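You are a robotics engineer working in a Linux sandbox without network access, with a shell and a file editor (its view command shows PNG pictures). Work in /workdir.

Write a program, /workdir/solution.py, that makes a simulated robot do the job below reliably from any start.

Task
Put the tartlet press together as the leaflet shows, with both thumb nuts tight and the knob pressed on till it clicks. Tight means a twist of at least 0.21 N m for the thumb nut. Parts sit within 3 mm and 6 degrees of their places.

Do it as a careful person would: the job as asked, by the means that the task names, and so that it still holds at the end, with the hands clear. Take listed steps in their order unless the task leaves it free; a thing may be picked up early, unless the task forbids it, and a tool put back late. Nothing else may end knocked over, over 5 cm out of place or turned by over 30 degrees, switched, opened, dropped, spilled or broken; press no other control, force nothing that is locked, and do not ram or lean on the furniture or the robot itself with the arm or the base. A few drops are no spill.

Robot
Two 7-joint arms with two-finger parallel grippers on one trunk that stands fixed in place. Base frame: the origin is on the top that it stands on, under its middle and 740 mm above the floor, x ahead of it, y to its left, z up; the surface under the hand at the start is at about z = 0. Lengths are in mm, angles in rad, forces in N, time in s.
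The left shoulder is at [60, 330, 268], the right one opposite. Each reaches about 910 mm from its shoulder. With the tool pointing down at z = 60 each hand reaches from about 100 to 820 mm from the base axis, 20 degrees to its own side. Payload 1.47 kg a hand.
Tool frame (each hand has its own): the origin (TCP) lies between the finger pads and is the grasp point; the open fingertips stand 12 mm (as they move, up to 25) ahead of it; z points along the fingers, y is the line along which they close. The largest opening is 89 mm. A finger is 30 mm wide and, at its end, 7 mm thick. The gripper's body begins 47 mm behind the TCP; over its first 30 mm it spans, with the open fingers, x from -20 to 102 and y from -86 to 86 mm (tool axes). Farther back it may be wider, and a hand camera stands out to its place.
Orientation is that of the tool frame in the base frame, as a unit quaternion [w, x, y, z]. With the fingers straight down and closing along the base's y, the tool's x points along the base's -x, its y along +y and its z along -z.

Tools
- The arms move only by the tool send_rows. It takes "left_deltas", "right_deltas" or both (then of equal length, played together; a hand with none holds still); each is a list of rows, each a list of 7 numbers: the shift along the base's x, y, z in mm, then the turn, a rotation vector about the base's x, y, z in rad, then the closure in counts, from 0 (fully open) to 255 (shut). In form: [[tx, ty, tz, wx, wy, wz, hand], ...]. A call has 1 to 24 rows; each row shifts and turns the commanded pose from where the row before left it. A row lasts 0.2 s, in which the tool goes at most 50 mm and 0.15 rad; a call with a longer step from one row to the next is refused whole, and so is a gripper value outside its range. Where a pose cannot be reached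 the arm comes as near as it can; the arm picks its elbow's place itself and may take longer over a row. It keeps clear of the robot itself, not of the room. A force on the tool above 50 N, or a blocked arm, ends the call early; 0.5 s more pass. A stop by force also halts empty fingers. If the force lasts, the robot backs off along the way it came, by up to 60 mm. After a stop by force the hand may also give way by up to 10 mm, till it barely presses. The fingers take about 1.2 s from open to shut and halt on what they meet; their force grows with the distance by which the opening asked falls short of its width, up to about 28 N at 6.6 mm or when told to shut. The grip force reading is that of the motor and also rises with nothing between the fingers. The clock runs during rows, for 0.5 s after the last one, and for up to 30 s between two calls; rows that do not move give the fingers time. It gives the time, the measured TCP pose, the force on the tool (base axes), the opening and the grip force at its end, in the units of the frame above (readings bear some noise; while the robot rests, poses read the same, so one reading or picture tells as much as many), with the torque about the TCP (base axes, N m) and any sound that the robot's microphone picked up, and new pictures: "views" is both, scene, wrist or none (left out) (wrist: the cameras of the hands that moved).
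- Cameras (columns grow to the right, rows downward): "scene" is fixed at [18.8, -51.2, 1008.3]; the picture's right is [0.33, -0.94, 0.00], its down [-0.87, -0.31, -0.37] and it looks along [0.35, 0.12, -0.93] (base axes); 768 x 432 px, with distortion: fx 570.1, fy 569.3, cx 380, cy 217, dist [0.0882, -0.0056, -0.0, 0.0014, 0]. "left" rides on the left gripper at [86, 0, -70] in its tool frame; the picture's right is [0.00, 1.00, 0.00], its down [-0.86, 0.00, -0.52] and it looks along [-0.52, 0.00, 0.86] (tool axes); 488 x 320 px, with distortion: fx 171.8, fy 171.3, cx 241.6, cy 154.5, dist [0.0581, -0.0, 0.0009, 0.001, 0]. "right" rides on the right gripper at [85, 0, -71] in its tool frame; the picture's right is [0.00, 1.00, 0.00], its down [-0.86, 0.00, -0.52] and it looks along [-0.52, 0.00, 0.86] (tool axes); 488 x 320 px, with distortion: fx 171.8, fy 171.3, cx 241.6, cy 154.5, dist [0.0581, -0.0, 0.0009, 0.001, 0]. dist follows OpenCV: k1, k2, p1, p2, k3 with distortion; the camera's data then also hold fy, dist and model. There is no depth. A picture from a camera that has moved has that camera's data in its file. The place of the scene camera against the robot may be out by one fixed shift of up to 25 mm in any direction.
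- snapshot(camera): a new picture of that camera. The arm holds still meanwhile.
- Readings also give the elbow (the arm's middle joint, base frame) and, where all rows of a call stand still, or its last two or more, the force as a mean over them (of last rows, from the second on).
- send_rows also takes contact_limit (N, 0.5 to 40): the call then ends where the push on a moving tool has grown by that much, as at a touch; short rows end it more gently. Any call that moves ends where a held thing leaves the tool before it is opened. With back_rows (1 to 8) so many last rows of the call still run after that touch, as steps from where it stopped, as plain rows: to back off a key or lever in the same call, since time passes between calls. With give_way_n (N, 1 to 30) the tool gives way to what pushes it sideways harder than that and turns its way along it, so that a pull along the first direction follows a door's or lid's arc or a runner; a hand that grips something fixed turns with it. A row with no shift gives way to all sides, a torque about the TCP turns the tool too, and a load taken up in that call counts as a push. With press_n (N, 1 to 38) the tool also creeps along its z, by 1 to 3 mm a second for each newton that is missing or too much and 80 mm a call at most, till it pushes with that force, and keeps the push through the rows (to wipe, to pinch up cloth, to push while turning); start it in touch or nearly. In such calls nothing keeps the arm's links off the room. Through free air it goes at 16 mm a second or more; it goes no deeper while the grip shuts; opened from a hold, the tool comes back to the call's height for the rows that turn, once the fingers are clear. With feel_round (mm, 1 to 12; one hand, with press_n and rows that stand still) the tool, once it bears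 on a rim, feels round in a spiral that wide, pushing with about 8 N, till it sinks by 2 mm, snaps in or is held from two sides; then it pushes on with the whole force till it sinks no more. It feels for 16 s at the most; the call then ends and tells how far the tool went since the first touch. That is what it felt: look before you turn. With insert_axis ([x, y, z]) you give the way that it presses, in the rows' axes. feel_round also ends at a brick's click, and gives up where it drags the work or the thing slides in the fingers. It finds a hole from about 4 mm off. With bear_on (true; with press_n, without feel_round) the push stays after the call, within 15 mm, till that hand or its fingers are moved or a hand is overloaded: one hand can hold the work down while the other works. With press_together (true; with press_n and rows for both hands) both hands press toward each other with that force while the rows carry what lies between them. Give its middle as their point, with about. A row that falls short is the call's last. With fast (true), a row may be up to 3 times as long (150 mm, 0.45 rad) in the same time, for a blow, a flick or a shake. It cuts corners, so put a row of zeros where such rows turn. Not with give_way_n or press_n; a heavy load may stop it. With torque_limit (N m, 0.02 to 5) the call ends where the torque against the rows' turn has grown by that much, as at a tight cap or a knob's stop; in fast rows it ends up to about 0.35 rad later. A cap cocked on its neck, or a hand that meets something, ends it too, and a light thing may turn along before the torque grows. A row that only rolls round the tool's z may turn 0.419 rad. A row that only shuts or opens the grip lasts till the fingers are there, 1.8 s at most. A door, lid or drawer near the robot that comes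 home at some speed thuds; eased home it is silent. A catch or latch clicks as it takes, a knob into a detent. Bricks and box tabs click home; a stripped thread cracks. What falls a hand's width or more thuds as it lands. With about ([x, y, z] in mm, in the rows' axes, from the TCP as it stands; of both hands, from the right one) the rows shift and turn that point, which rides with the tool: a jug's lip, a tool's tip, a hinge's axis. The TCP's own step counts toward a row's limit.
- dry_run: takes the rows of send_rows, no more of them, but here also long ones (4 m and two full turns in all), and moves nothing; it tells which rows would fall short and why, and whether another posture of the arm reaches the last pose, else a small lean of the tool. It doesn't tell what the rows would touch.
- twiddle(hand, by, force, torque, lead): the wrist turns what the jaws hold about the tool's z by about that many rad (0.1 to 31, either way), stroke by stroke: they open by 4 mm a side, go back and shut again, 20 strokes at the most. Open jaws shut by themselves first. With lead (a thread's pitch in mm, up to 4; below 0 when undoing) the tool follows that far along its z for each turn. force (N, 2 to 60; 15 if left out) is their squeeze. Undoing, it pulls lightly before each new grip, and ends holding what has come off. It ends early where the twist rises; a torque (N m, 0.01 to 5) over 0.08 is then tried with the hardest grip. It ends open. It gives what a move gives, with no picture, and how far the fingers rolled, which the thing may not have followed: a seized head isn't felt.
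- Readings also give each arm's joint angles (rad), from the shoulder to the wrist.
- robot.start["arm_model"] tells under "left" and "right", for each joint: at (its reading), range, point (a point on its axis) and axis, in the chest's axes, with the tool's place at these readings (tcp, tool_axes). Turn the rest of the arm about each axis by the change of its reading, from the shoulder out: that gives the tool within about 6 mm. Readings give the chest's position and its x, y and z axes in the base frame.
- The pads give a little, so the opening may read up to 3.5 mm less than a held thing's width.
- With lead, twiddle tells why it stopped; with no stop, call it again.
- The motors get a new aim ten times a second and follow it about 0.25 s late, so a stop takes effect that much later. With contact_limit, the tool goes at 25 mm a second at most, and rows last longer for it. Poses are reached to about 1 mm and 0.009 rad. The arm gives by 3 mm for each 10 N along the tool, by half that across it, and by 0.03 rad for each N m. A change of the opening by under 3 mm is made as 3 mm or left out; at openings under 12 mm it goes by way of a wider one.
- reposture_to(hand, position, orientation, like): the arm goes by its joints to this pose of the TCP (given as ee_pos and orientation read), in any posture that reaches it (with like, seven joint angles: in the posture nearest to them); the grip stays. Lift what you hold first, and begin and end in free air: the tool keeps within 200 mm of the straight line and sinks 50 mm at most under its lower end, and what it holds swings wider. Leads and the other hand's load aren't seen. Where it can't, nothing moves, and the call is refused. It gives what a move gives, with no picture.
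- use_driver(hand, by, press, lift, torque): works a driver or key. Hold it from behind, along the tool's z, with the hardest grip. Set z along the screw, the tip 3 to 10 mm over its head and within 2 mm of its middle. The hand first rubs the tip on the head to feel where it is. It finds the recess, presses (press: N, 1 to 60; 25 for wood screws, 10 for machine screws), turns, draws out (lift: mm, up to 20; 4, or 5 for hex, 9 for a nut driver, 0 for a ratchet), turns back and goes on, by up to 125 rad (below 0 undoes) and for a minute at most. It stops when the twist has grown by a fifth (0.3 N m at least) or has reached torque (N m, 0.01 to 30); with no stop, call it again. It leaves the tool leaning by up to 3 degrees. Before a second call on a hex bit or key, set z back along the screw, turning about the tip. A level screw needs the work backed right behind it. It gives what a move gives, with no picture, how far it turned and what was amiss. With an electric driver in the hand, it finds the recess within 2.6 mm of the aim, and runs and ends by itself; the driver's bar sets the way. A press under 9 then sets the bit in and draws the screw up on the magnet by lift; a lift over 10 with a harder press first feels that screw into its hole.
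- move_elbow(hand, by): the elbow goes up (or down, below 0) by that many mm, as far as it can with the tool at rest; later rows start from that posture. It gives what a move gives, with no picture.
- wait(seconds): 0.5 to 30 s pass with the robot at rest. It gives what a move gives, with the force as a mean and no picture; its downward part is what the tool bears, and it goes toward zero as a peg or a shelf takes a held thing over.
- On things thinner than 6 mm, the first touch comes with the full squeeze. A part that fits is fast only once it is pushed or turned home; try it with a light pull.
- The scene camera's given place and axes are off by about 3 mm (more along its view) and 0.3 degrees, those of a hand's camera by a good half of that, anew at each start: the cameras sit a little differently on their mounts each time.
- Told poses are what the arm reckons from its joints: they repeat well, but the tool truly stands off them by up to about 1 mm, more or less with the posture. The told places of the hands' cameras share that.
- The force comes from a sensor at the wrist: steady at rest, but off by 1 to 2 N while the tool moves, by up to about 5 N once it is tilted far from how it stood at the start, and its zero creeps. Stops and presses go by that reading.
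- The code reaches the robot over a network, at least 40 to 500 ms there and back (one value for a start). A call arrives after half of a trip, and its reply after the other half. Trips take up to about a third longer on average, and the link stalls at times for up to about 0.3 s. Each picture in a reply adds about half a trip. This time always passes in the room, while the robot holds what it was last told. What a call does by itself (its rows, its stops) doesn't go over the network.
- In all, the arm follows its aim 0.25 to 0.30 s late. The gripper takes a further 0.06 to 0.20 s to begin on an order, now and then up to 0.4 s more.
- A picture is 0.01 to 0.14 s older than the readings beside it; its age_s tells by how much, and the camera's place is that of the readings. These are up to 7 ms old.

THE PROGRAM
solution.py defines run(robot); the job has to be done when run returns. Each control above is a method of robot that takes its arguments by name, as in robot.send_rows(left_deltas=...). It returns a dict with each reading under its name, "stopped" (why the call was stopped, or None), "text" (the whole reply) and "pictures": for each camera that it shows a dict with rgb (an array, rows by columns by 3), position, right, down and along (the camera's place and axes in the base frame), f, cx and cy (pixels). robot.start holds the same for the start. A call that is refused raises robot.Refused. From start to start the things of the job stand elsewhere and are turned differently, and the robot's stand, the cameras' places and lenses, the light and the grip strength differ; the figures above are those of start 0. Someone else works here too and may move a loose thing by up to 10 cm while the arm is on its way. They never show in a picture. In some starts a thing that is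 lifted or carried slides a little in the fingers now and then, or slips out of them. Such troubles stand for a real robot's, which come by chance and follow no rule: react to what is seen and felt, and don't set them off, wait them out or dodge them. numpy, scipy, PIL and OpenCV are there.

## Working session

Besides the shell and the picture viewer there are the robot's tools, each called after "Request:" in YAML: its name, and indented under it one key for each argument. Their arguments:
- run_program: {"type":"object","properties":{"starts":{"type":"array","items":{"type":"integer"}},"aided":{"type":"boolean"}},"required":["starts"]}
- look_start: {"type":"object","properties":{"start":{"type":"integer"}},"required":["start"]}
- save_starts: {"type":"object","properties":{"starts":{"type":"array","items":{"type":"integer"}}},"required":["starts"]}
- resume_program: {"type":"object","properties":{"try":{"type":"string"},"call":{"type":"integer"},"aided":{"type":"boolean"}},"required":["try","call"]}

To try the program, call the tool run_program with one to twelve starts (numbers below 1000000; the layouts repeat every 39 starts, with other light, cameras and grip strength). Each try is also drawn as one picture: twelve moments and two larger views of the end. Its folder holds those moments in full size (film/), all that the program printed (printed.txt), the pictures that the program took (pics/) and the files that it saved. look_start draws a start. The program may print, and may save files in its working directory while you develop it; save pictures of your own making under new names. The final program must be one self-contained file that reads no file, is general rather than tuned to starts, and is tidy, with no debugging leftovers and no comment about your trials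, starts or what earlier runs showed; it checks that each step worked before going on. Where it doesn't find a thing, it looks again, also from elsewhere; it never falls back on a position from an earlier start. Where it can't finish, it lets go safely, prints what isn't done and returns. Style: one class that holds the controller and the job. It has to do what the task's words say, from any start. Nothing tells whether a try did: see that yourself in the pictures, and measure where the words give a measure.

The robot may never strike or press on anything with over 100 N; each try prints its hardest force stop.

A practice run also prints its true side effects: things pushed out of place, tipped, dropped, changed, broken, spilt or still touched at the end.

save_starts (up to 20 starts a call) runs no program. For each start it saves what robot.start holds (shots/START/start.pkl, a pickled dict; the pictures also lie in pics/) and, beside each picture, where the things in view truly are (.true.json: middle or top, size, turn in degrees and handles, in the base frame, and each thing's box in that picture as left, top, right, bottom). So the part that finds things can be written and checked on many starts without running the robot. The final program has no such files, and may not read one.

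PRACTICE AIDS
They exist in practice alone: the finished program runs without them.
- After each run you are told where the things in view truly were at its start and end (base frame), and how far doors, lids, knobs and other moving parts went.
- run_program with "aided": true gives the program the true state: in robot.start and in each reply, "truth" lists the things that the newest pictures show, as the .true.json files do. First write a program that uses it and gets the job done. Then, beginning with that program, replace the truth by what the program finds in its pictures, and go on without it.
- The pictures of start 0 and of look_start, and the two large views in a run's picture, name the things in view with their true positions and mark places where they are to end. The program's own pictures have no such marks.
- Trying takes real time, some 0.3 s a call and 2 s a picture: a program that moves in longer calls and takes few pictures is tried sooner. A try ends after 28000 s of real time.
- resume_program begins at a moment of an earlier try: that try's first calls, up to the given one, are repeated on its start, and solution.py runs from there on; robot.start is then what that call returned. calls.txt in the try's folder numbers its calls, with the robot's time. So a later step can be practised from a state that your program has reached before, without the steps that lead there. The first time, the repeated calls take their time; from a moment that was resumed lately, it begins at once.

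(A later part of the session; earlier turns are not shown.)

Request:
run_program:
  starts: [414,415,416,417,418,419,420,421,422,423,424,425]
  aided: true

```text
start 414: the program ran to its end; ended at 750 s after 534 calls; force stops 0; side effects: none; picture: runs/026_start414/film.png
truly, at the start (base frame, mm): tartlet press base middle [295.0, 369.0, 67.0], turned 175.0 degrees; press die middle [17.0, 552.0, 12.0], turned -158.0 degrees; fluted tartlet tin middle [174.0, 181.0, 11.0], turned 67.0 degrees; press punch middle [399.0, 549.0, 58.0], turned 94.0 degrees; spacer sleeve middle [273.0, 596.0, 52.0], turned -89.0 degrees; spacer sleeve middle [275.0, 516.0, 52.0], turned -89.0 degrees; press bridge middle [437.0, 102.0, 8.0], turned 113.0 degrees; guide bush middle [258.0, 135.0, 12.0], turned 75.0 degrees; stop ring middle [276.0, 216.0, 5.0], turned 141.0 degrees; thumb nut middle [279.0, 6.0, 7.0], turned 85.0 degrees; thumb nut middle [115.0, 77.0, 7.0], turned 88.0 degrees; palm knob middle [185.0, 59.0, 18.0], turned -167.0 degrees; leaflet middle [571.0, 449.0, 133.0], turned -94.0 degrees; peg rack middle [274.0, 556.0, 17.0], turned -89.0 degrees
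truly, at the end (base frame, mm): tartlet press base middle [295.0, 369.0, 67.0], turned 175.0 degrees; press die middle [295.0, 369.0, 33.0], turned -174.0 degrees; fluted tartlet tin middle [296.0, 369.0, 44.0], turned 98.0 degrees; press punch middle [296.0, 370.0, 93.0], turned 140.0 degrees; spacer sleeve middle [234.0, 374.0, 61.0], turned -3.0 degrees; spacer sleeve middle [357.0, 363.0, 61.0], turned -79.0 degrees; press bridge middle [296.0, 369.0, 109.0], turned 175.0 degrees; guide bush middle [296.0, 369.0, 117.0], turned 168.0 degrees; stop ring middle [296.0, 370.0, 134.0], turned 132.0 degrees; thumb nut middle [233.0, 374.0, 124.0], turned -14.0 degrees; thumb nut middle [357.0, 364.0, 124.0], turned -134.0 degrees; palm knob middle [296.0, 370.0, 157.0], turned -123.0 degrees

start 415: the program ran to its end; ended at 793 s after 461 calls; force stops 0; side effects: none; picture: runs/026_start415/film.png
truly, at the start (base frame, mm): tartlet press base middle [375.0, 180.0, 67.0], turned 14.0 degrees; press die middle [157.0, 225.0, 12.0], turned -117.0 degrees; fluted tartlet tin middle [182.0, 395.0, 11.0], turned 161.0 degrees; press punch middle [402.0, 410.0, 58.0], turned -16.0 degrees; spacer sleeve middle [257.0, 588.0, 52.0], turned -71.0 degrees; spacer sleeve middle [283.0, 513.0, 52.0], turned -71.0 degrees; press bridge middle [383.0, -76.0, 8.0], turned -127.0 degrees; guide bush middle [390.0, 56.0, 12.0], turned -119.0 degrees; stop ring middle [210.0, -105.0, 5.0], turned -158.0 degrees; thumb nut middle [333.0, 58.0, 7.0], turned -148.0 degrees; thumb nut middle [189.0, -187.0, 7.0], turned 72.0 degrees; palm knob middle [169.0, 118.0, 18.0], turned -130.0 degrees; leaflet middle [597.0, 396.0, 133.0], turned -91.0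 degrees; peg rack middle [270.0, 550.0, 17.0], turned -71.0 degrees
truly, at the end (base frame, mm): tartlet press base middle [374.0, 180.0, 67.0], turned 13.0 degrees; press die middle [374.0, 179.0, 33.0], turned -147.0 degrees; fluted tartlet tin middle [374.0, 180.0, 44.0], turned 56.0 degrees; press punch middle [375.0, 180.0, 93.0], turned -46.0 degrees; spacer sleeve middle [314.0, 166.0, 61.0], turned -143.0 degrees; spacer sleeve middle [434.0, 194.0, 61.0], turned -129.0 degrees; press bridge middle [375.0, 179.0, 109.0], turned -167.0 degrees; guide bush middle [375.0, 180.0, 117.0], turned -87.0 degrees; stop ring middle [375.0, 180.0, 134.0], turned -112.0 degrees; thumb nut middle [435.0, 194.0, 124.0], turned -149.0 degrees; thumb nut middle [314.0, 165.0, 124.0], turned 60.0 degrees; palm knob middle [375.0, 180.0, 157.0], turned -85.0 degrees

start 416: the program ran to its end; ended at 3921 s after 1906 calls; force stops 0; side effects: none; picture: runs/026_start416/film.png
truly, at the start (base frame, mm): tartlet press base middle [353.0, 82.0, 67.0], turned 144.0 degrees; press die middle [187.0, 186.0, 12.0], turned 164.0 degrees; fluted tartlet tin middle [271.0, 371.0, 11.0], turned 7.0 degrees; press punch middle [298.0, 251.0, 58.0], turned -70.0 degrees; spacer sleeve middle [512.0, 343.0, 52.0], turned -157.0 degrees; spacer sleeve middle [438.0, 312.0, 52.0], turned -157.0 degrees; press bridge middle [324.0, -189.0, 8.0], turned -59.0 degrees; guide bush middle [-44.0, -130.0, 12.0], turned 81.0 degrees; stop ring middle [149.0, -134.0, 5.0], turned 170.0 degrees; thumb nut middle [146.0, -45.0, 7.0], turned 55.0 degrees; thumb nut middle [-60.0, -63.0, 7.0], turned -59.0 degrees; palm knob middle [106.0, 3.0, 18.0], turned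 96.0 degrees; peg rack middle [475.0, 328.0, 17.0], turned -157.0 degrees; leaflet middle [613.0, -8.0, 133.0], turned -132.0 degrees
truly, at the end (base frame, mm): tartlet press base middle [353.0, 82.0, 67.0], turned 144.0 degrees; press die middle [353.0, 81.0, 33.0], turned 164.0 degrees; fluted tartlet tin middle [353.0, 81.0, 44.0], turned 157.0 degrees; press punch middle [354.0, 80.0, 93.0], turned -55.0 degrees; press bridge middle [353.0, 81.0, 109.0], turned -36.0 degrees; guide bush middle [353.0, 80.0, 117.0], turned 97.0 degrees; stop ring middle [342.0, 24.0, 26.0], turned 168.0 degrees; thumb nut middle [302.0, 118.0, 124.0], turned 115.0 degrees; thumb nut middle [403.0, 45.0, 124.0], turned -26.0 degrees; palm knob middle [106.0, 3.0, 18.0], turned 96.0 degrees
ring: the part slipped out of the fingers
ring: no hand reaches the part
ring: the ring could not be made out
ring: no hand reaches the part
ring: no hand reaches the part
ring: no hand reaches the part
ring: no hand reaches the part
ring: no hand reaches the part
ring: no hand reaches the part
ring: no hand reaches the part
ring: the ring could not be made out
ring: no hand reaches the part
ring: no hand reaches the part
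ring: no hand reaches the part
ring: no hand reaches the part
ring: no hand reaches the part
ring: no hand reaches the part
ring: no hand reaches the part
ring: no hand reaches the part
ring: no hand reaches the part
ring: no hand reaches the part
Stopped: the ring could not be fitted. Not done: ring, knob.

start 417: the program ran to its end; ended at 701 s after 488 calls; force stops 0; side effects: none; picture: runs/026_start417/film.png
truly, at the start (base frame, mm): tartlet press base middle [235.0, 50.0, 67.0], turned -39.0 degrees; press die middle [568.0, 272.0, 12.0], turned 113.0 degrees; fluted tartlet tin middle [445.0, 101.0, 11.0], turned 130.0 degrees; press punch middle [379.0, 167.0, 58.0], turned 110.0 degrees; spacer sleeve middle [412.0, 348.0, 52.0], turned -157.0 degrees; spacer sleeve middle [338.0, 317.0, 52.0], turned -157.0 degrees; press bridge middle [255.0, -190.0, 8.0], turned 74.0 degrees; guide bush middle [57.0, -136.0, 12.0], turned 122.0 degrees; stop ring middle [106.0, -15.0, 5.0], turned -15.0 degrees; thumb nut middle [66.0, 94.0, 7.0], turned 130.0 degrees; thumb nut middle [-52.0, -110.0, 7.0], turned -141.0 degrees; palm knob middle [178.0, -113.0, 18.0], turned 5.0 degrees; leaflet middle [552.0, -38.0, 133.0], turned -144.0 degrees; peg rack middle [375.0, 332.0, 17.0], turned -157.0 degrees
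truly, at the end (base frame, mm): tartlet press base middle [234.0, 50.0, 67.0], turned -39.0 degrees; press die middle [234.0, 51.0, 33.0], turned 53.0 degrees; fluted tartlet tin middle [235.0, 51.0, 44.0], turned 161.0 degrees; press punch middle [235.0, 50.0, 93.0], turned 140.0 degrees; spacer sleeve middle [186.0, 90.0, 61.0], turned 109.0 degrees; spacer sleeve middle [283.0, 11.0, 61.0], turned -157.0 degrees; press bridge middle [235.0, 50.0, 109.0], turned 140.0 degrees; guide bush middle [235.0, 50.0, 117.0], turned 108.0 degrees; stop ring middle [235.0, 50.0, 134.0], turned 0.0 degrees; thumb nut middle [282.0, 11.0, 124.0], turned -148.0 degrees; thumb nut middle [187.0, 90.0, 124.0], turned -147.0 degrees; palm knob middle [235.0, 50.0, 157.0], turned 80.0 degrees

start 418: the program ran to its end; ended at 809 s after 467 calls; force stops 0; side effects: none; picture: runs/026_start418/film.png
truly, at the start (base frame, mm): tartlet press base middle [371.0, 179.0, 67.0], turned -1.0 degrees; press die middle [253.0, 51.0, 12.0], turned 90.0 degrees; fluted tartlet tin middle [293.0, 486.0, 11.0], turned -77.0 degrees; press punch middle [336.0, 377.0, 58.0], turned 70.0 degrees; spacer sleeve middle [161.0, 523.0, 52.0], turned -92.0 degrees; press bridge middle [360.0, -20.0, 8.0], turned -108.0 degrees; guide bush middle [124.0, 76.0, 12.0], turned 108.0 degrees; stop ring middle [148.0, -213.0, 5.0], turned 25.0 degrees; thumb nut middle [210.0, -226.0, 7.0], turned 72.0 degrees; thumb nut middle [190.0, 133.0, 7.0], turned 91.0 degrees; palm knob middle [218.0, -64.0, 18.0], turned 139.0 degrees; leaflet middle [601.0, 305.0, 133.0], turned -90.0 degrees; peg rack middle [160.0, 483.0, 17.0], turned -92.0 degrees
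truly, at the end (base frame, mm): tartlet press base middle [371.0, 179.0, 67.0], turned -2.0 degrees; press die middle [370.0, 180.0, 33.0], turned 136.0 degrees; fluted tartlet tin middle [371.0, 180.0, 44.0], turned -58.0 degrees; press punch middle [371.0, 180.0, 93.0], turned 40.0 degrees; spacer sleeve middle [309.0, 181.0, 61.0], turned 168.0 degrees; spacer sleeve middle [433.0, 178.0, 61.0], turned -31.0 degrees; press bridge middle [371.0, 180.0, 109.0], turned -1.0 degrees; guide bush middle [371.0, 180.0, 117.0], turned 108.0 degrees; stop ring middle [371.0, 180.0, 134.0], turned 87.0 degrees; thumb nut middle [309.0, 181.0, 124.0], turned -77.0 degrees; thumb nut middle [433.0, 178.0, 124.0], turned 170.0 degrees; palm knob middle [371.0, 180.0, 157.0], turned -146.0 degrees
tin: the tin has moved

start 419: the program ran to its end; ended at 1119 s after 725 calls; force stops 0; side effects: none; picture: runs/026_start419/film.png
truly, at the start (base frame, mm): tartlet press base middle [221.0, 322.0, 67.0], turned 12.0 degrees; press die middle [379.0, 324.0, 12.0], turned 154.0 degrees; fluted tartlet tin middle [383.0, 491.0, 11.0], turned -158.0 degrees; press punch middle [344.0, 202.0, 58.0], turned -87.0 degrees; spacer sleeve middle [210.0, 604.0, 52.0], turned -79.0 degrees; spacer sleeve middle [224.0, 525.0, 52.0], turned -79.0 degrees; press bridge middle [340.0, -85.0, 8.0], turned 171.0 degrees; guide bush middle [251.0, 123.0, 12.0], turned 141.0 degrees; stop ring middle [324.0, 108.0, 5.0], turned 154.0 degrees; thumb nut middle [386.0, 93.0, 7.0], turned -179.0 degrees; thumb nut middle [153.0, 167.0, 7.0], turned -157.0 degrees; palm knob middle [99.0, 42.0, 18.0], turned -61.0 degrees; peg rack middle [217.0, 565.0, 17.0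], turned -79.0 degrees; leaflet middle [648.0, 307.0, 133.0], turned -88.0 degrees
truly, at the end (base frame, mm): tartlet press base middle [263.0, 312.0, 67.0], turned 11.0 degrees; press die middle [264.0, 312.0, 33.0], turned -16.0 degrees; fluted tartlet tin middle [264.0, 312.0, 44.0], turned 142.0 degrees; press punch middle [265.0, 312.0, 93.0], turned -57.0 degrees; spacer sleeve middle [203.0, 301.0, 61.0], turned 70.0 degrees; spacer sleeve middle [324.0, 324.0, 61.0], turned -110.0 degrees; press bridge middle [264.0, 312.0, 109.0], turned -170.0 degrees; guide bush middle [264.0, 312.0, 117.0], turned 171.0 degrees; stop ring middle [264.0, 312.0, 134.0], turned -162.0 degrees; thumb nut middle [324.0, 324.0, 124.0], turned 134.0 degrees; thumb nut middle [202.0, 301.0, 124.0], turned 175.0 degrees; palm knob middle [265.0, 312.0, 157.0], turned -17.0 degrees
nut 2: the nut 2 is not where it was

start 420: the program ran to its end; ended at 757 s after 527 calls; force stops 0; side effects: none; picture: runs/026_start420/film.png
truly, at the start (base frame, mm): tartlet press base middle [260.0, 270.0, 67.0], turned -90.0 degrees; press die middle [387.0, 245.0, 12.0], turned -164.0 degrees; fluted tartlet tin middle [302.0, 493.0, 11.0], turned 70.0 degrees; press punch middle [176.0, 405.0, 58.0], turned -107.0 degrees; spacer sleeve middle [93.0, 606.0, 52.0], turned -84.0 degrees; spacer sleeve middle [101.0, 527.0, 52.0], turned -84.0 degrees; press bridge middle [296.0, 77.0, 8.0], turned -96.0 degrees; guide bush middle [206.0, 54.0, 12.0], turned -139.0 degrees; stop ring middle [500.0, 62.0, 5.0], turned -5.0 degrees; thumb nut middle [111.0, 140.0, 7.0], turned -119.0 degrees; thumb nut middle [69.0, 193.0, 7.0], turned -109.0 degrees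; palm knob middle [201.0, -109.0, 18.0], turned 9.0 degrees; peg rack middle [97.0, 567.0, 17.0], turned -84.0 degrees
truly, at the end (base frame, mm): tartlet press base middle [260.0, 270.0, 67.0], turned -90.0 degrees; press die middle [260.0, 270.0, 33.0], turned -163.0 degrees; fluted tartlet tin middle [261.0, 270.0, 44.0], turned -139.0 degrees; press punch middle [260.0, 271.0, 93.0], turned -77.0 degrees; spacer sleeve middle [260.0, 332.0, 61.0], turned -147.0 degrees; spacer sleeve middle [260.0, 208.0, 61.0], turned 48.0 degrees; press bridge middle [260.0, 271.0, 109.0], turned -90.0 degrees; guide bush middle [260.0, 271.0, 117.0], turned -3.0 degrees; stop ring middle [260.0, 271.0, 134.0], turned -2.0 degrees; thumb nut middle [260.0, 208.0, 124.0], turned -159.0 degrees; thumb nut middle [260.0, 332.0, 124.0], turned -1.0 degrees; palm knob middle [260.0, 271.0, 157.0], turned -36.0 degrees

start 421: the program ran to its end; ended at 1706 s after 1003 calls; force stops 0; side effects: none; picture: runs/026_start421/film.png
truly, at the start (base frame, mm): tartlet press base middle [501.0, 215.0, 67.0], turned -148.0 degrees; press die middle [190.0, 256.0, 12.0], turned -168.0 degrees; fluted tartlet tin middle [231.0, 38.0, 11.0], turned -19.0 degrees; press punch middle [262.0, 381.0, 58.0], turned -127.0 degrees; spacer sleeve middle [476.0, 383.0, 52.0], turned -137.0 degrees; spacer sleeve middle [418.0, 328.0, 52.0], turned -137.0 degrees; press bridge middle [75.0, 150.0, 8.0], turned -138.0 degrees; guide bush middle [126.0, 56.0, 12.0], turned 174.0 degrees; stop ring middle [-142.0, -81.0, 5.0], turned -150.0 degrees; thumb nut middle [158.0, -39.0, 7.0], turned -4.0 degrees; thumb nut middle [-37.0, 89.0, 7.0], turned 8.0 degrees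; palm knob middle [305.0, -213.0, 18.0], turned -14.0 degrees; leaflet middle [582.0, -41.0, 133.0], turned -138.0 degrees; peg rack middle [447.0, 355.0, 17.0], turned -137.0 degrees
truly, at the end (base frame, mm): tartlet press base middle [499.0, 216.0, 67.0], turned -150.0 degrees; press die middle [499.0, 216.0, 33.0], turned 65.0 degrees; fluted tartlet tin middle [500.0, 216.0, 44.0], turned 59.0 degrees; press punch middle [500.0, 216.0, 93.0], turned 52.0 degrees; spacer sleeve middle [446.0, 184.0, 61.0], turned -149.0 degrees; spacer sleeve middle [553.0, 247.0, 61.0], turned 132.0 degrees; press bridge middle [500.0, 216.0, 109.0], turned -150.0 degrees; guide bush middle [500.0, 216.0, 117.0], turned -136.0 degrees; stop ring middle [501.0, 216.0, 134.0], turned 91.0 degrees; thumb nut middle [553.0, 247.0, 124.0], turned 61.0 degrees; thumb nut middle [446.0, 185.0, 124.0], turned -155.0 degrees; palm knob middle [500.0, 216.0, 157.0], turned 21.0 degrees
tin: the part slipped out of the fingers
bridge: the bridge is not where it was
nut 2: the nut does not get tight

start 422: the program ran to its end; ended at 806 s after 497 calls; force stops 0; side effects: none; picture: runs/026_start422/film.png
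truly, at the start (base frame, mm): tartlet press base middle [358.0, 326.0, 67.0], turned 83.0 degrees; press die middle [241.0, 423.0, 12.0], turned -91.0 degrees; fluted tartlet tin middle [353.0, 600.0, 11.0], turned -42.0 degrees; press punch middle [-16.0, 563.0, 58.0], turned -174.0 degrees; press bridge middle [472.0, 76.0, 8.0], turned -59.0 degrees; guide bush middle [183.0, 209.0, 12.0], turned -168.0 degrees; stop ring middle [361.0, -72.0, 5.0], turned -110.0 degrees; thumb nut middle [132.0, -40.0, 7.0], turned -19.0 degrees; thumb nut middle [284.0, -165.0, 7.0], turned -147.0 degrees; palm knob middle [233.0, 100.0, 18.0], turned 118.0 degrees; leaflet middle [598.0, 433.0, 133.0], turned -90.0 degrees
truly, at the end (base frame, mm): tartlet press base middle [358.0, 326.0, 67.0], turned 83.0 degrees; press die middle [359.0, 326.0, 33.0], turned 105.0 degrees; fluted tartlet tin middle [358.0, 326.0, 44.0], turned -26.0 degrees; press punch middle [359.0, 326.0, 93.0], turned 171.0 degrees; spacer sleeve middle [350.0, 264.0, 61.0], turned -156.0 degrees; spacer sleeve middle [365.0, 387.0, 61.0], turned 24.0 degrees; press bridge middle [358.0, 326.0, 109.0], turned -97.0 degrees; guide bush middle [359.0, 326.0, 117.0], turned 106.0 degrees; stop ring middle [359.0, 326.0, 134.0], turned -34.0 degrees; thumb nut middle [366.0, 388.0, 124.0], turned -161.0 degrees; thumb nut middle [350.0, 265.0, 124.0], turned -75.0 degrees; palm knob middle [359.0, 326.0, 157.0], turned 102.0 degrees

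start 423: the program ran to its end; ended at 808 s after 550 calls; force stops 0; side effects: none; picture: runs/026_start423/film.png
truly, at the start (base frame, mm): tartlet press base middle [403.0, 258.0, 67.0], turned -150.0 degrees; press die middle [176.0, 261.0, 12.0], turned -169.0 degrees; fluted tartlet tin middle [128.0, 153.0, 11.0], turned 168.0 degrees; press punch middle [276.0, 414.0, 58.0], turned 153.0 degrees; spacer sleeve middle [174.0, 488.0, 52.0], turned -106.0 degrees; spacer sleeve middle [153.0, 411.0, 52.0], turned -106.0 degrees; press bridge middle [267.0, 67.0, 8.0], turned -108.0 degrees; guide bush middle [347.0, 99.0, 12.0], turned -7.0 degrees; stop ring middle [504.0, 52.0, 5.0], turned -41.0 degrees; thumb nut middle [383.0, 36.0, 7.0], turned -105.0 degrees; thumb nut middle [190.0, -65.0, 7.0], turned -161.0 degrees; palm knob middle [250.0, -139.0, 18.0], turned 152.0 degrees; leaflet middle [624.0, 300.0, 133.0], turned -89.0 degrees; peg rack middle [164.0, 449.0, 17.0], turned -106.0 degrees
truly, at the end (base frame, mm): tartlet press base middle [403.0, 258.0, 67.0], turned -150.0 degrees; press die middle [402.0, 258.0, 33.0], turned -20.0 degrees; fluted tartlet tin middle [403.0, 257.0, 44.0], turned -169.0 degrees; press punch middle [403.0, 258.0, 93.0], turned -177.0 degrees; spacer sleeve middle [349.0, 226.0, 61.0], turned -4.0 degrees; spacer sleeve middle [456.0, 289.0, 61.0], turned -145.0 degrees; press bridge middle [403.0, 258.0, 109.0], turned -149.0 degrees; guide bush middle [403.0, 258.0, 117.0], turned -22.0 degrees; stop ring middle [403.0, 258.0, 134.0], turned 32.0 degrees; thumb nut middle [456.0, 290.0, 124.0], turned -38.0 degrees; thumb nut middle [349.0, 227.0, 124.0], turned -66.0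 degrees; palm knob middle [403.0, 258.0, 157.0], turned 173.0 degrees
sleeve 1: the part slipped out of the fingers

start 424: the program ran to its end; ended at 854 s after 515 calls; force stops 0; side effects: none; picture: runs/026_start424/film.png
truly, at the start (base frame, mm): tartlet press base middle [392.0, 235.0, 67.0], turned -25.0 degrees; press die middle [208.0, 363.0, 12.0], turned 35.0 degrees; fluted tartlet tin middle [144.0, 208.0, 11.0], turned 69.0 degrees; press punch middle [292.0, 73.0, 58.0], turned 138.0 degrees; spacer sleeve middle [359.0, 514.0, 52.0], turned -91.0 degrees; spacer sleeve middle [358.0, 434.0, 52.0], turned -91.0 degrees; press bridge middle [438.0, -191.0, 8.0], turned -166.0 degrees; guide bush middle [262.0, -195.0, 12.0], turned 98.0 degrees; stop ring middle [320.0, -55.0, 5.0], turned -32.0 degrees; thumb nut middle [391.0, 37.0, 7.0], turned -91.0 degrees; thumb nut middle [101.0, 41.0, 7.0], turned 154.0 degrees; palm knob middle [201.0, -116.0, 18.0], turned 142.0 degrees; leaflet middle [628.0, 220.0, 133.0], turned -88.0 degrees; peg rack middle [359.0, 474.0, 17.0], turned -91.0 degrees
truly, at the end (base frame, mm): tartlet press base middle [392.0, 235.0, 67.0], turned -25.0 degrees; press die middle [393.0, 236.0, 33.0], turned -10.0 degrees; fluted tartlet tin middle [393.0, 235.0, 44.0], turned 23.0 degrees; press punch middle [394.0, 235.0, 93.0], turned 123.0 degrees; spacer sleeve middle [449.0, 209.0, 61.0], turned 0.0 degrees; spacer sleeve middle [336.0, 262.0, 61.0], turned -151.0 degrees; press bridge middle [393.0, 235.0, 109.0], turned 155.0 degrees; guide bush middle [393.0, 235.0, 117.0], turned 112.0 degrees; stop ring middle [394.0, 235.0, 134.0], turned -2.0 degrees; thumb nut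 middle [336.0, 262.0, 124.0], turned -78.0 degrees; thumb nut middle [449.0, 209.0, 124.0], turned 61.0 degrees; palm knob middle [394.0, 235.0, 157.0], turned -128.0 degrees

start 425: the program ran to its end; ended at 887 s after 582 calls; force stops 0; side effects: none; picture: runs/026_start425/film.png
truly, at the start (base frame, mm): tartlet press base middle [320.0, 173.0, 67.0], turned -133.0 degrees; press die middle [514.0, 200.0, 12.0], turned 60.0 degrees; fluted tartlet tin middle [599.0, 279.0, 11.0], turned -179.0 degrees; press punch middle [210.0, 430.0, 58.0], turned 115.0 degrees; spacer sleeve middle [567.0, 454.0, 52.0], turned -117.0 degrees; spacer sleeve middle [530.0, 382.0, 52.0], turned -117.0 degrees; press bridge middle [279.0, -225.0, 8.0], turned 62.0 degrees; guide bush middle [346.0, 34.0, 12.0], turned -8.0 degrees; stop ring middle [-83.0, -9.0, 5.0], turned -95.0 degrees; thumb nut middle [282.0, -25.0, 7.0], turned 92.0 degrees; thumb nut middle [397.0, 307.0, 7.0], turned 107.0 degrees; leaflet middle [602.0, 11.0, 133.0], turned -141.0 degrees; peg rack middle [548.0, 418.0, 17.0], turned -117.0 degrees
truly, at the end (base frame, mm): tartlet press base middle [320.0, 174.0, 67.0], turned -133.0 degrees; press die middle [320.0, 173.0, 33.0], turned 90.0 degrees; fluted tartlet tin middle [319.0, 173.0, 44.0], turned 120.0 degrees; press punch middle [320.0, 173.0, 93.0], turned -84.0 degrees; spacer sleeve middle [362.0, 220.0, 61.0], turned -163.0 degrees; press bridge middle [320.0, 174.0, 109.0], turned 47.0 degrees; guide bush middle [320.0, 174.0, 117.0], turned -9.0 degrees; stop ring middle [320.0, 174.0, 134.0], turned -61.0 degrees; thumb nut middle [278.0, 128.0, 124.0], turned 92.0 degrees; thumb nut middle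 [362.0, 219.0, 124.0], turned 111.0 degrees; palm knob middle [320.0, 173.0, 157.0], turned 30.0 degrees
bridge: the part slipped out of the fingers
```

```bash
cd /workdir; python tmp/sm.py '026*' | cut -c1-200 | grep -v SURVEY | grep -v "HOME.*ring False" | head -20; awk '/>> take ring/{f=1} f' runs/026_start416/notes.txt | grep -v "plan \|HOME\|posture" | cut -c1-170 | head -30; echo; awk '/>> take nut 2/{f=1} /HOME.*nut 2 True/{print;exit} f' runs/026_start421/notes.txt | cut -c1-190 | head -50
```

```text
die 12 median 0.7 worst [(2.0, 'start420', '10'), (1.8, 'start416', '11'), (1.1, 'start417', '10')]
base 131 median 0.9 worst [(2.4, 'start422', '44'), (2.1, 'start418', '36'), (1.7, 'start422', '38')]
tin 13 median 0.6 worst [(1.5, 'start417', '16'), (1.4, 'start421', '36'), (1.3, 'start425', '21')]
punch 12 median 1.1 worst [(2.0, 'start415', '22'), (1.5, 'start418', '28'), (1.3, 'start414', '30')]
sleeve 25 median 1.0 worst [(1.8, 'start417', '34'), (1.8, 'start419', '60'), (1.6, 'start424', '41')]
bridge 12 median 0.6 worst [(1.1, 'start425', '52'), (0.8, 'start417', '40'), (0.7, 'start420', '40')]
nut 26 median 0.7 worst [(1.4, 'start422', '60'), (1.4, 'start417', '52'), (1.3, 'start424', '53')]
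bush 12 median 0.8 worst [(1.4, 'start424', '70'), (1.4, 'start416', '64'), (1.1, 'start417', '58')]
ring 14 median 0.9 worst [(1.4, 'start420', '64'), (1.4, 'start417', '69'), (1.4, 'start417', '64')]
knob 12 median 1.3 worst [(1.8, 'start414', '78'), (1.6, 'start420', '70'), (1.6, 'start423', '86')]
{('bridge', np.True_): 0.71, ('bush', np.True_): 0.55, ('die', np.True_): 0.65, ('knob', np.True_): 0.69, ('nut', np.True_): 0.49, ('punch', np.True_): 0.74, ('ring', np.False_): 0.0, ('ring', np.True
[808|77] >> take ring
[814|80]   check #68 ring z 218 err [0.3, -0.7] 
[821|80]   check #69 ring z 73 err [0.7, -0.7] 
[828|80]     {'contact_limit': 4} [ 149.8 -135.7   27.5] F [ 0.1 -0.4 -0.4] w 40.8  
[828|80]   check #70 ring z 28 err [1.2, -0.6] 
[835|80] >> fit ring
[837|81]     {} [342.5  50.8 236.7] F [ 1.1  0.4 -0.1] w 0.0 stopped (left hand): the held thing left the tool; the commanded pose is now the measured one {'heard': 'thud
[837|81] TROUBLE fit the part slipped out of the fingers
[838|81] >> search ring
[930|89] >> take ring
[930|90] TROUBLE take no hand reaches the part
[934|90] >> search ring
[963|93] NOTE #86 ring [342.  20.  12.] -> [348.  20.  12.] err [4.0, -9.1] tilt 90/0
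[1043|102] TROUBLE search the ring could not be made out
[1047|102] >> search ring
[1069|104] NOTE #100 ring [348.  20.  12.] -> [333.  26.  12.] err [-10.3, -2.9] tilt 90/0
[1160|111] NOTE #111 ring [333.  26.  12.] -> [333.  26.  12.] err [-10.5, -2.9] tilt 90/0
[1160|111] >> take ring
[1160|113] TROUBLE take no hand reaches the part
[1165|113] >> search ring
[1182|114] NOTE #113 ring [333.  26.  12.] -> [339.  17.  12.] err [1.1, -3.4] tilt 90/0
[1278|122] >> take ring
[1278|125] TROUBLE take no hand reaches the part
[1283|125] >> search ring
[1331|130] NOTE #132 ring [342.  22.  12.] -> [338.  33.  12.] err [-7.8, 5.2] tilt 90/0
[1433|140] NOTE #143 ring [338.  33.  12.] -> [344.  22.  24.] err [-2.0, -4.9] tilt 111/0
[1433|140] >> take ring
[1433|141] TROUBLE take no hand reaches the part
[1438|141] >> search ring
[1688|175] NOTE #167 ring [344.  22.  24.] -> [345.  20.  12.] err [0.8, -8.8] tilt 90/0

[787|107] >> take nut 2
[800|111] plan left [-37.  90.  27.] yaw 1.05 lean 0.0 rise 110 cost 8.2
[802|111]   check #76 nut 2 z 137 err [-1.0, 0.5] 
[806|111]   check #77 nut 2 z 73 err [-0.6, -0.1] 
[813|111]     {'contact_limit': 4} [-37.5  88.9  28.1] F [ 0.2  0.5 -0.1] w 46.5  
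[813|111]   check #78 nut 2 z 28 err [-0.9, -0.0] 
[821|112] >> fit nut 2
[832|121] REFUSED it found no way there; nothing moved left [2.48, -0.7, -0.2, 2.87, -0.24, 0.78, -2.14] [2.2, -0.77, -0.48, 2.9, 0.45, 1.27, 0.46]
[848|125] plan left [448. 182. 145.] yaw 0.52 lean 0.0 rise 75 cost 1.5
[848|125]   check #79 base z 220 err [-1.6, 0.1] yaw -0.7 
[850|126]   check #80 base z 171 err [0.4, 0.1] yaw -0.7 
[854|126]     {'contact_limit': 4} [448.5 182.6 159.5] F [-0.1  0.   0.9] w 28.8 stopped in row 6 (left hand): the force on the tool changed by as much as was asked; the commanded pose now l
[1226|128]     {'contact_limit': 4} [447.1 182.8 147.2] F [-2.8  0.7  0.7] w 27.6 stopped in row 3 (left hand): the force on the tool changed by as much as was asked; the commanded pose now 
[1236|128]     {'contact_limit': 4} [447.2 182.1 146.7] F [-2.4  0.7  0.4] w 28.1 stopped in row 2 (left hand): the force on the tool changed by as much as was asked; the commanded pose now 
[1245|128]     {'contact_limit': 4} [447.2 182.2 147.7] F [-3.2  0.9  0.6] w 28.3 stopped in row 3 (left hand): the force on the tool changed by as much as was asked; the commanded pose now 
[1255|128]     {'contact_limit': 4} [447.4 182.6 146.7] F [-0.6  0.1  0.4] w 28.3 stopped in row 2 (left hand): the force on the tool changed by as much as was asked; the commanded pose now 
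[1264|128]     {'contact_limit': 4} [446.9 182.7 147.7] F [-3.5  0.6  0.4] w 28.8 stopped in row 3 (left hand): the force on the tool changed by as much as was asked; the commanded pose now 
[1274|129]     {'contact_limit': 4} [447.1 182.1 147.3] F [-2.6  0.7  0.4] w 28.8 stopped in row 3 (left hand): the force on the tool changed by as much as was asked; the commanded pose now 
[1284|129]     {'contact_limit': 4} [447.  182.5 147.2] F [-3.4  1.   0.5] w 28.8 stopped in row 4 (left hand): the force on the tool changed by as much as was asked; the commanded pose now 
[1294|129]     {'contact_limit': 4} [447.1 182.5 147.7] F [-3.1  0.1  0.5] w 28.8 stopped in row 3 (left hand): the force on the tool changed by as much as was asked; the commanded pose now 
[1304|129]     {'contact_limit': 4} [447.  182.4 147.1] F [-0.6  0.6  0.3] w 28.1 stopped in row 3 (left hand): the force on the tool changed by as much as was asked; the commanded pose now 
[1313|129]     {'contact_limit': 4} [447.3 181.7 147.8] F [-3.6  0.3  0.1] w 28.1 stopped in row 3 (left hand): the force on the tool changed by as much as was asked; the commanded pose now 
[1323|129]     {'contact_limit': 4} [447.1 182.3 147.8] F [-3.2  0.6  0.7] w 28.3 stopped in row 3 (left hand): the force on the tool changed by as much as was asked; the commanded pose now 
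[1333|129]     {'contact_limit': 4} [447.  182.6 148.1] F [-0.6  0.6  0.2] w 28.3 stopped in row 3 (left hand): the force on the tool changed by as much as was asked; the commanded pose now 
[1343|129]     {'contact_limit': 4} [447.2 182.1 147.5] F [-2.8  0.7  0.6] w 28.8 stopped in row 4 (left hand): the force on the tool changed by as much as was asked; the commanded pose now 
[1353|129]     {'contact_limit': 4} [446.7 182.7 147.4] F [-3.1 -0.4  0.8] w 28.8 stopped in row 3 (left hand): the force on the tool changed by as much as was asked; the commanded pose now 
[1363|129]     {'contact_limit': 4} [447.1 182.4 148. ] F [-3.   1.2  0.4] w 28.8 stopped in row 4 (left hand): the force on the tool changed by as much as was asked; the commanded pose now 
[1373|129]     {'contact_limit': 4} [447.2 181.8 147.4] F [-3.2 -0.3  0.8] w 28.3 stopped in row 3 (left hand): the force on the tool changed by as much as was asked; the commanded pose now 
[1383|129]     {'contact_limit': 4} [446.9 182.2 147.8] F [-2.7 -0.1  0.4] w 28.1 stopped in row 3 (left hand): the force on the tool changed by as much as was asked; the commanded pose now 
[1393|129]     {'contact_limit': 4} [447.  182.2 148.2] F [-3.5  0.2  0.7] w 28.1 stopped in row 4 (left hand): the force on the tool changed by as much as was asked; the commanded pose now 
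[1403|129]     {'contact_limit': 4} [447.3 181.6 148.3] F [-3.3 -0.5  0.8] w 28.3 stopped in row 3 (left hand): the force on the tool changed by as much as was asked; the commanded pose now 
[1413|129]     {'contact_limit': 4} [446.9 182.  147.1] F [-2.9  0.3  0.7] w 28.3 stopped in row 2 (left hand): the force on the tool changed by as much as was asked; the commanded pose now 
[1422|129]     {'contact_limit': 4} [446.9 181.8 147.8] F [-3.1  1.1  0.4] w 28.3 stopped in row 3 (left hand): the force on the tool changed by as much as was asked; the commanded pose now 
[1433|129]     {'contact_limit': 4} [447.1 182.  147.3] F [-3.1  0.6  0.3] w 28.3 stopped in row 3 (left hand): the force on the tool changed by as much as was asked; the commanded pose now 
[1434|129] TROUBLE fit the nut does not get tight
[1436|129] >> fasten_again nut 2
[1447|132] plan left [448. 183. 144.] yaw 1.57 lean 0.0 rise 75 cost 2.0
[1448|133]   check #81 base z 220 err [-0.2, -0.6] yaw -0.1 
[1453|133]     {'contact_limit': 4} [444.5 184.7 146.4] F [-0.2  0.1  0.4] w 38.4  
[1470|133]     {'contact_limit': 4} [445.7 184.4 147.5] F [3.6 0.8 0.4] w 28.8 stopped in row 2 (left hand): the force on the tool changed by as much as was asked; the commanded pose now li 
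[1475|133]     {'torque_limit': 0.3, 'press_n': 4} [445.7 185.3 146.3] F [0.5 1.2 1.6] w 27.6 stopped in row 9 (left hand): the torque grew by the amount asked; the commanded pose is now the
[1476|133]     {'torque_limit': 0.3} [445.7 185.3 146.3] F [-0.3  1.2  1.1] w 28.1 stopped in row 3 (left hand): the torque grew by the amount asked; the commanded pose is now the measured o
[1481|134]   check #82 base z 218 err [0.8, -0.0] yaw 0.3 
[1481|134] HOME #82 nut 2 True 0.56 shown 0.91 true [-0.3  0.3  0. ]
```

View /workdir/runs/026_start416/film.png

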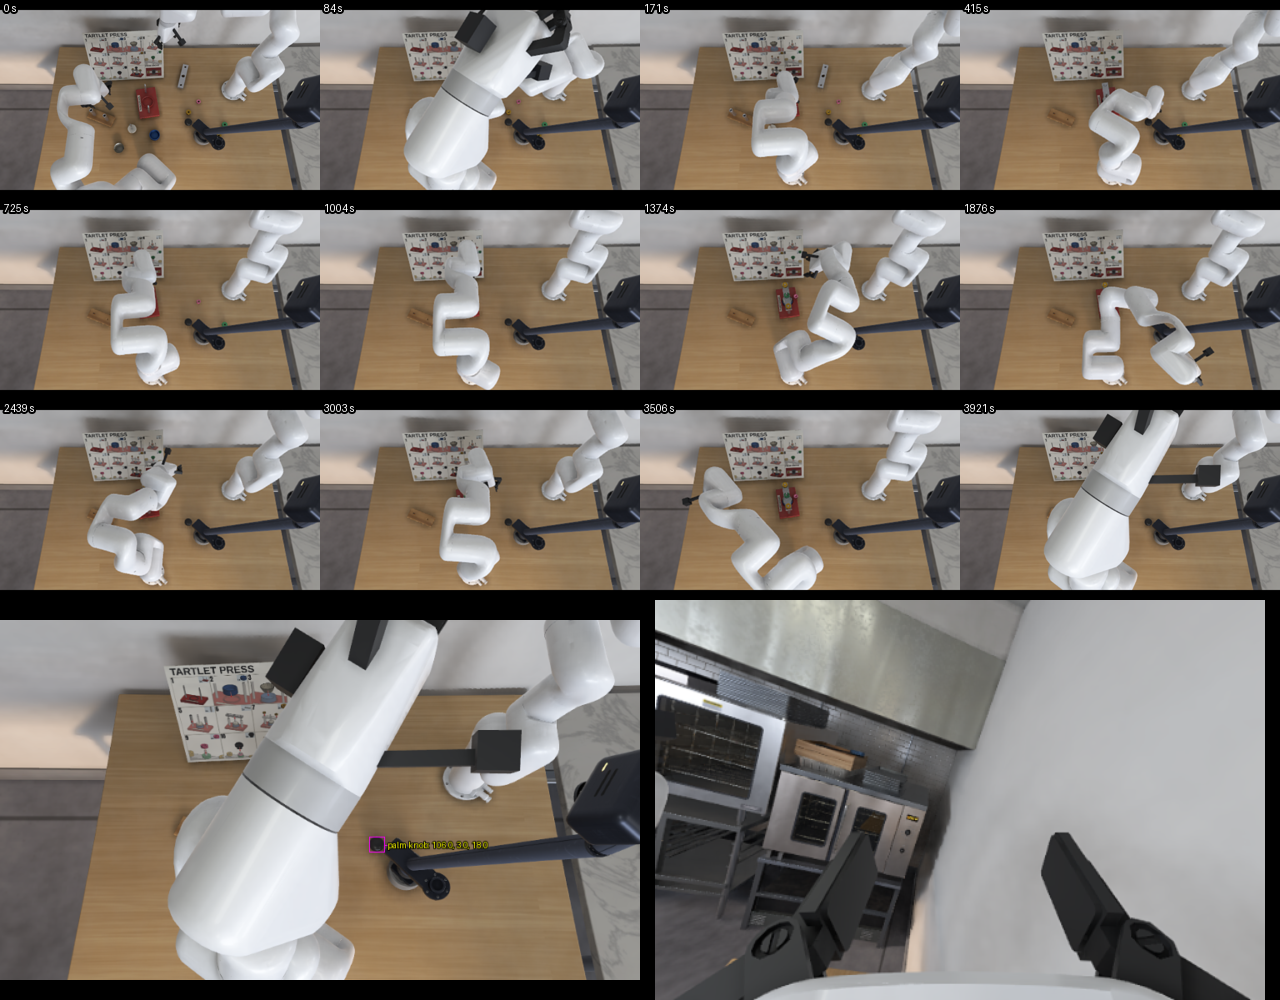

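```bash
cd /workdir; wc -l dev/*.py; cat dev/final.sh; cat dev/build.sh; cat tmp/rp.py
```

```text
    22 dev/camlib.py
   154 dev/find.py
   208 dev/geo.py
     9 dev/head.py
   875 dev/job.py
   514 dev/job0.py
   116 dev/kin.py
    32 dev/kin0.py
    65 dev/mock.py
    26 dev/ov.py
   100 dev/plan.py
   146 dev/see.py
    86 dev/stub.py
   110 dev/stub0.py
     7 dev/truth.py
    50 dev/x_drop.py
    17 dev/x_nut.py
    32 dev/xbase.py
  2569 total
cd /workdir; { cat dev/head.py dev/kin.py dev/geo.py dev/plan.py dev/see.py dev/find.py dev/job.py; printf '\n\ndef run(robot):\n    PressBuilder(robot).run()\n'; } > solution.py; python -c "import solution"
cd /workdir; cat dev/head.py dev/kin.py dev/geo.py dev/plan.py dev/see.py dev/find.py dev/job.py dev/truth.py dev/stub.py $1 > solution.py; cp solution.py tmp/solm.py; python -c "import solution"
import os;os.environ['OMP_NUM_THREADS']=os.environ['OPENBLAS_NUM_THREADS']='1'
import sys,pickle,glob,time;sys.path[:0]=['/workdir/tmp']
from solm import *
from cs import sheet,lab
np.set_printoptions(suppress=True,precision=2,linewidth=200)
def load(n): return pickle.load(open(glob.glob(f'/workdir/runs/{n}/log.pkl')[0],'rb'))
def logs(pat):
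    for f in sorted(glob.glob(f'/workdir/runs/{pat}/log.pkl')): yield f.split('/')[-2],pickle.load(open(f,'rb'))
def fresh(t): return t and thing_at(t.kind,t.p,t.R)
def replay(L,i):
    e=L[i];rob=SimpleNamespace(start=L[0]['st']);b=PressBuilder(rob);b.readings=e['st'];b.hand=e['hand'];b.step=e['step'];b.held=fresh(e['held']);b.fitted=list(e['fitted'])
    b.things={k:fresh(t) for k,t in e['things'].items()};b.sheet=fresh(e['sheet']);p,R=b.pose(e['cam']);b.mounts[e['cam']]=[R.T@(e['eye']-p)]*3
    b.woods[e['cam']]=list(e.get('woods',[]))
    v=b.look(e['cam'],e['pic']);v.rgb=e['pic']['rgb'];b.truth=[t for t in map(true_thing,e['truth']) if t];return b,v
def draw(view,things,k=4,crop=None,col=(0,255,0),text=None):
    im=cv2.resize(view.rgb[:,:,::-1],None,fx=k,fy=k,interpolation=cv2.INTER_CUBIC);Q=[]
    for t in things:
        P=edges_in(view,t)[0];q=(project(view,P)+.5)*k;Q.append(q)
        for a in q: cv2.circle(im,(int(a[0]),int(a[1])),1,col,-1)
    if crop:
        q=np.vstack(Q) if Q else [];m=((q.min(0)+q.max(0))/2).astype(int) if len(q) else np.array([244*k,160*k]);w=max(crop//2,int(np.ptp(q,axis=0).max()*.7)) if len(q) else crop
        im=cv2.copyMakeBorder(im,w,w,w,w,0)[m[1]:m[1]+2*w,m[0]:m[0]+2*w];im=cv2.resize(im,(2*crop,2*crop),interpolation=cv2.INTER_AREA)
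    im=np.ascontiguousarray(im)
    if text: cv2.putText(im,text,(3,13),0,.45,(255,255,0),1)
    return im
```

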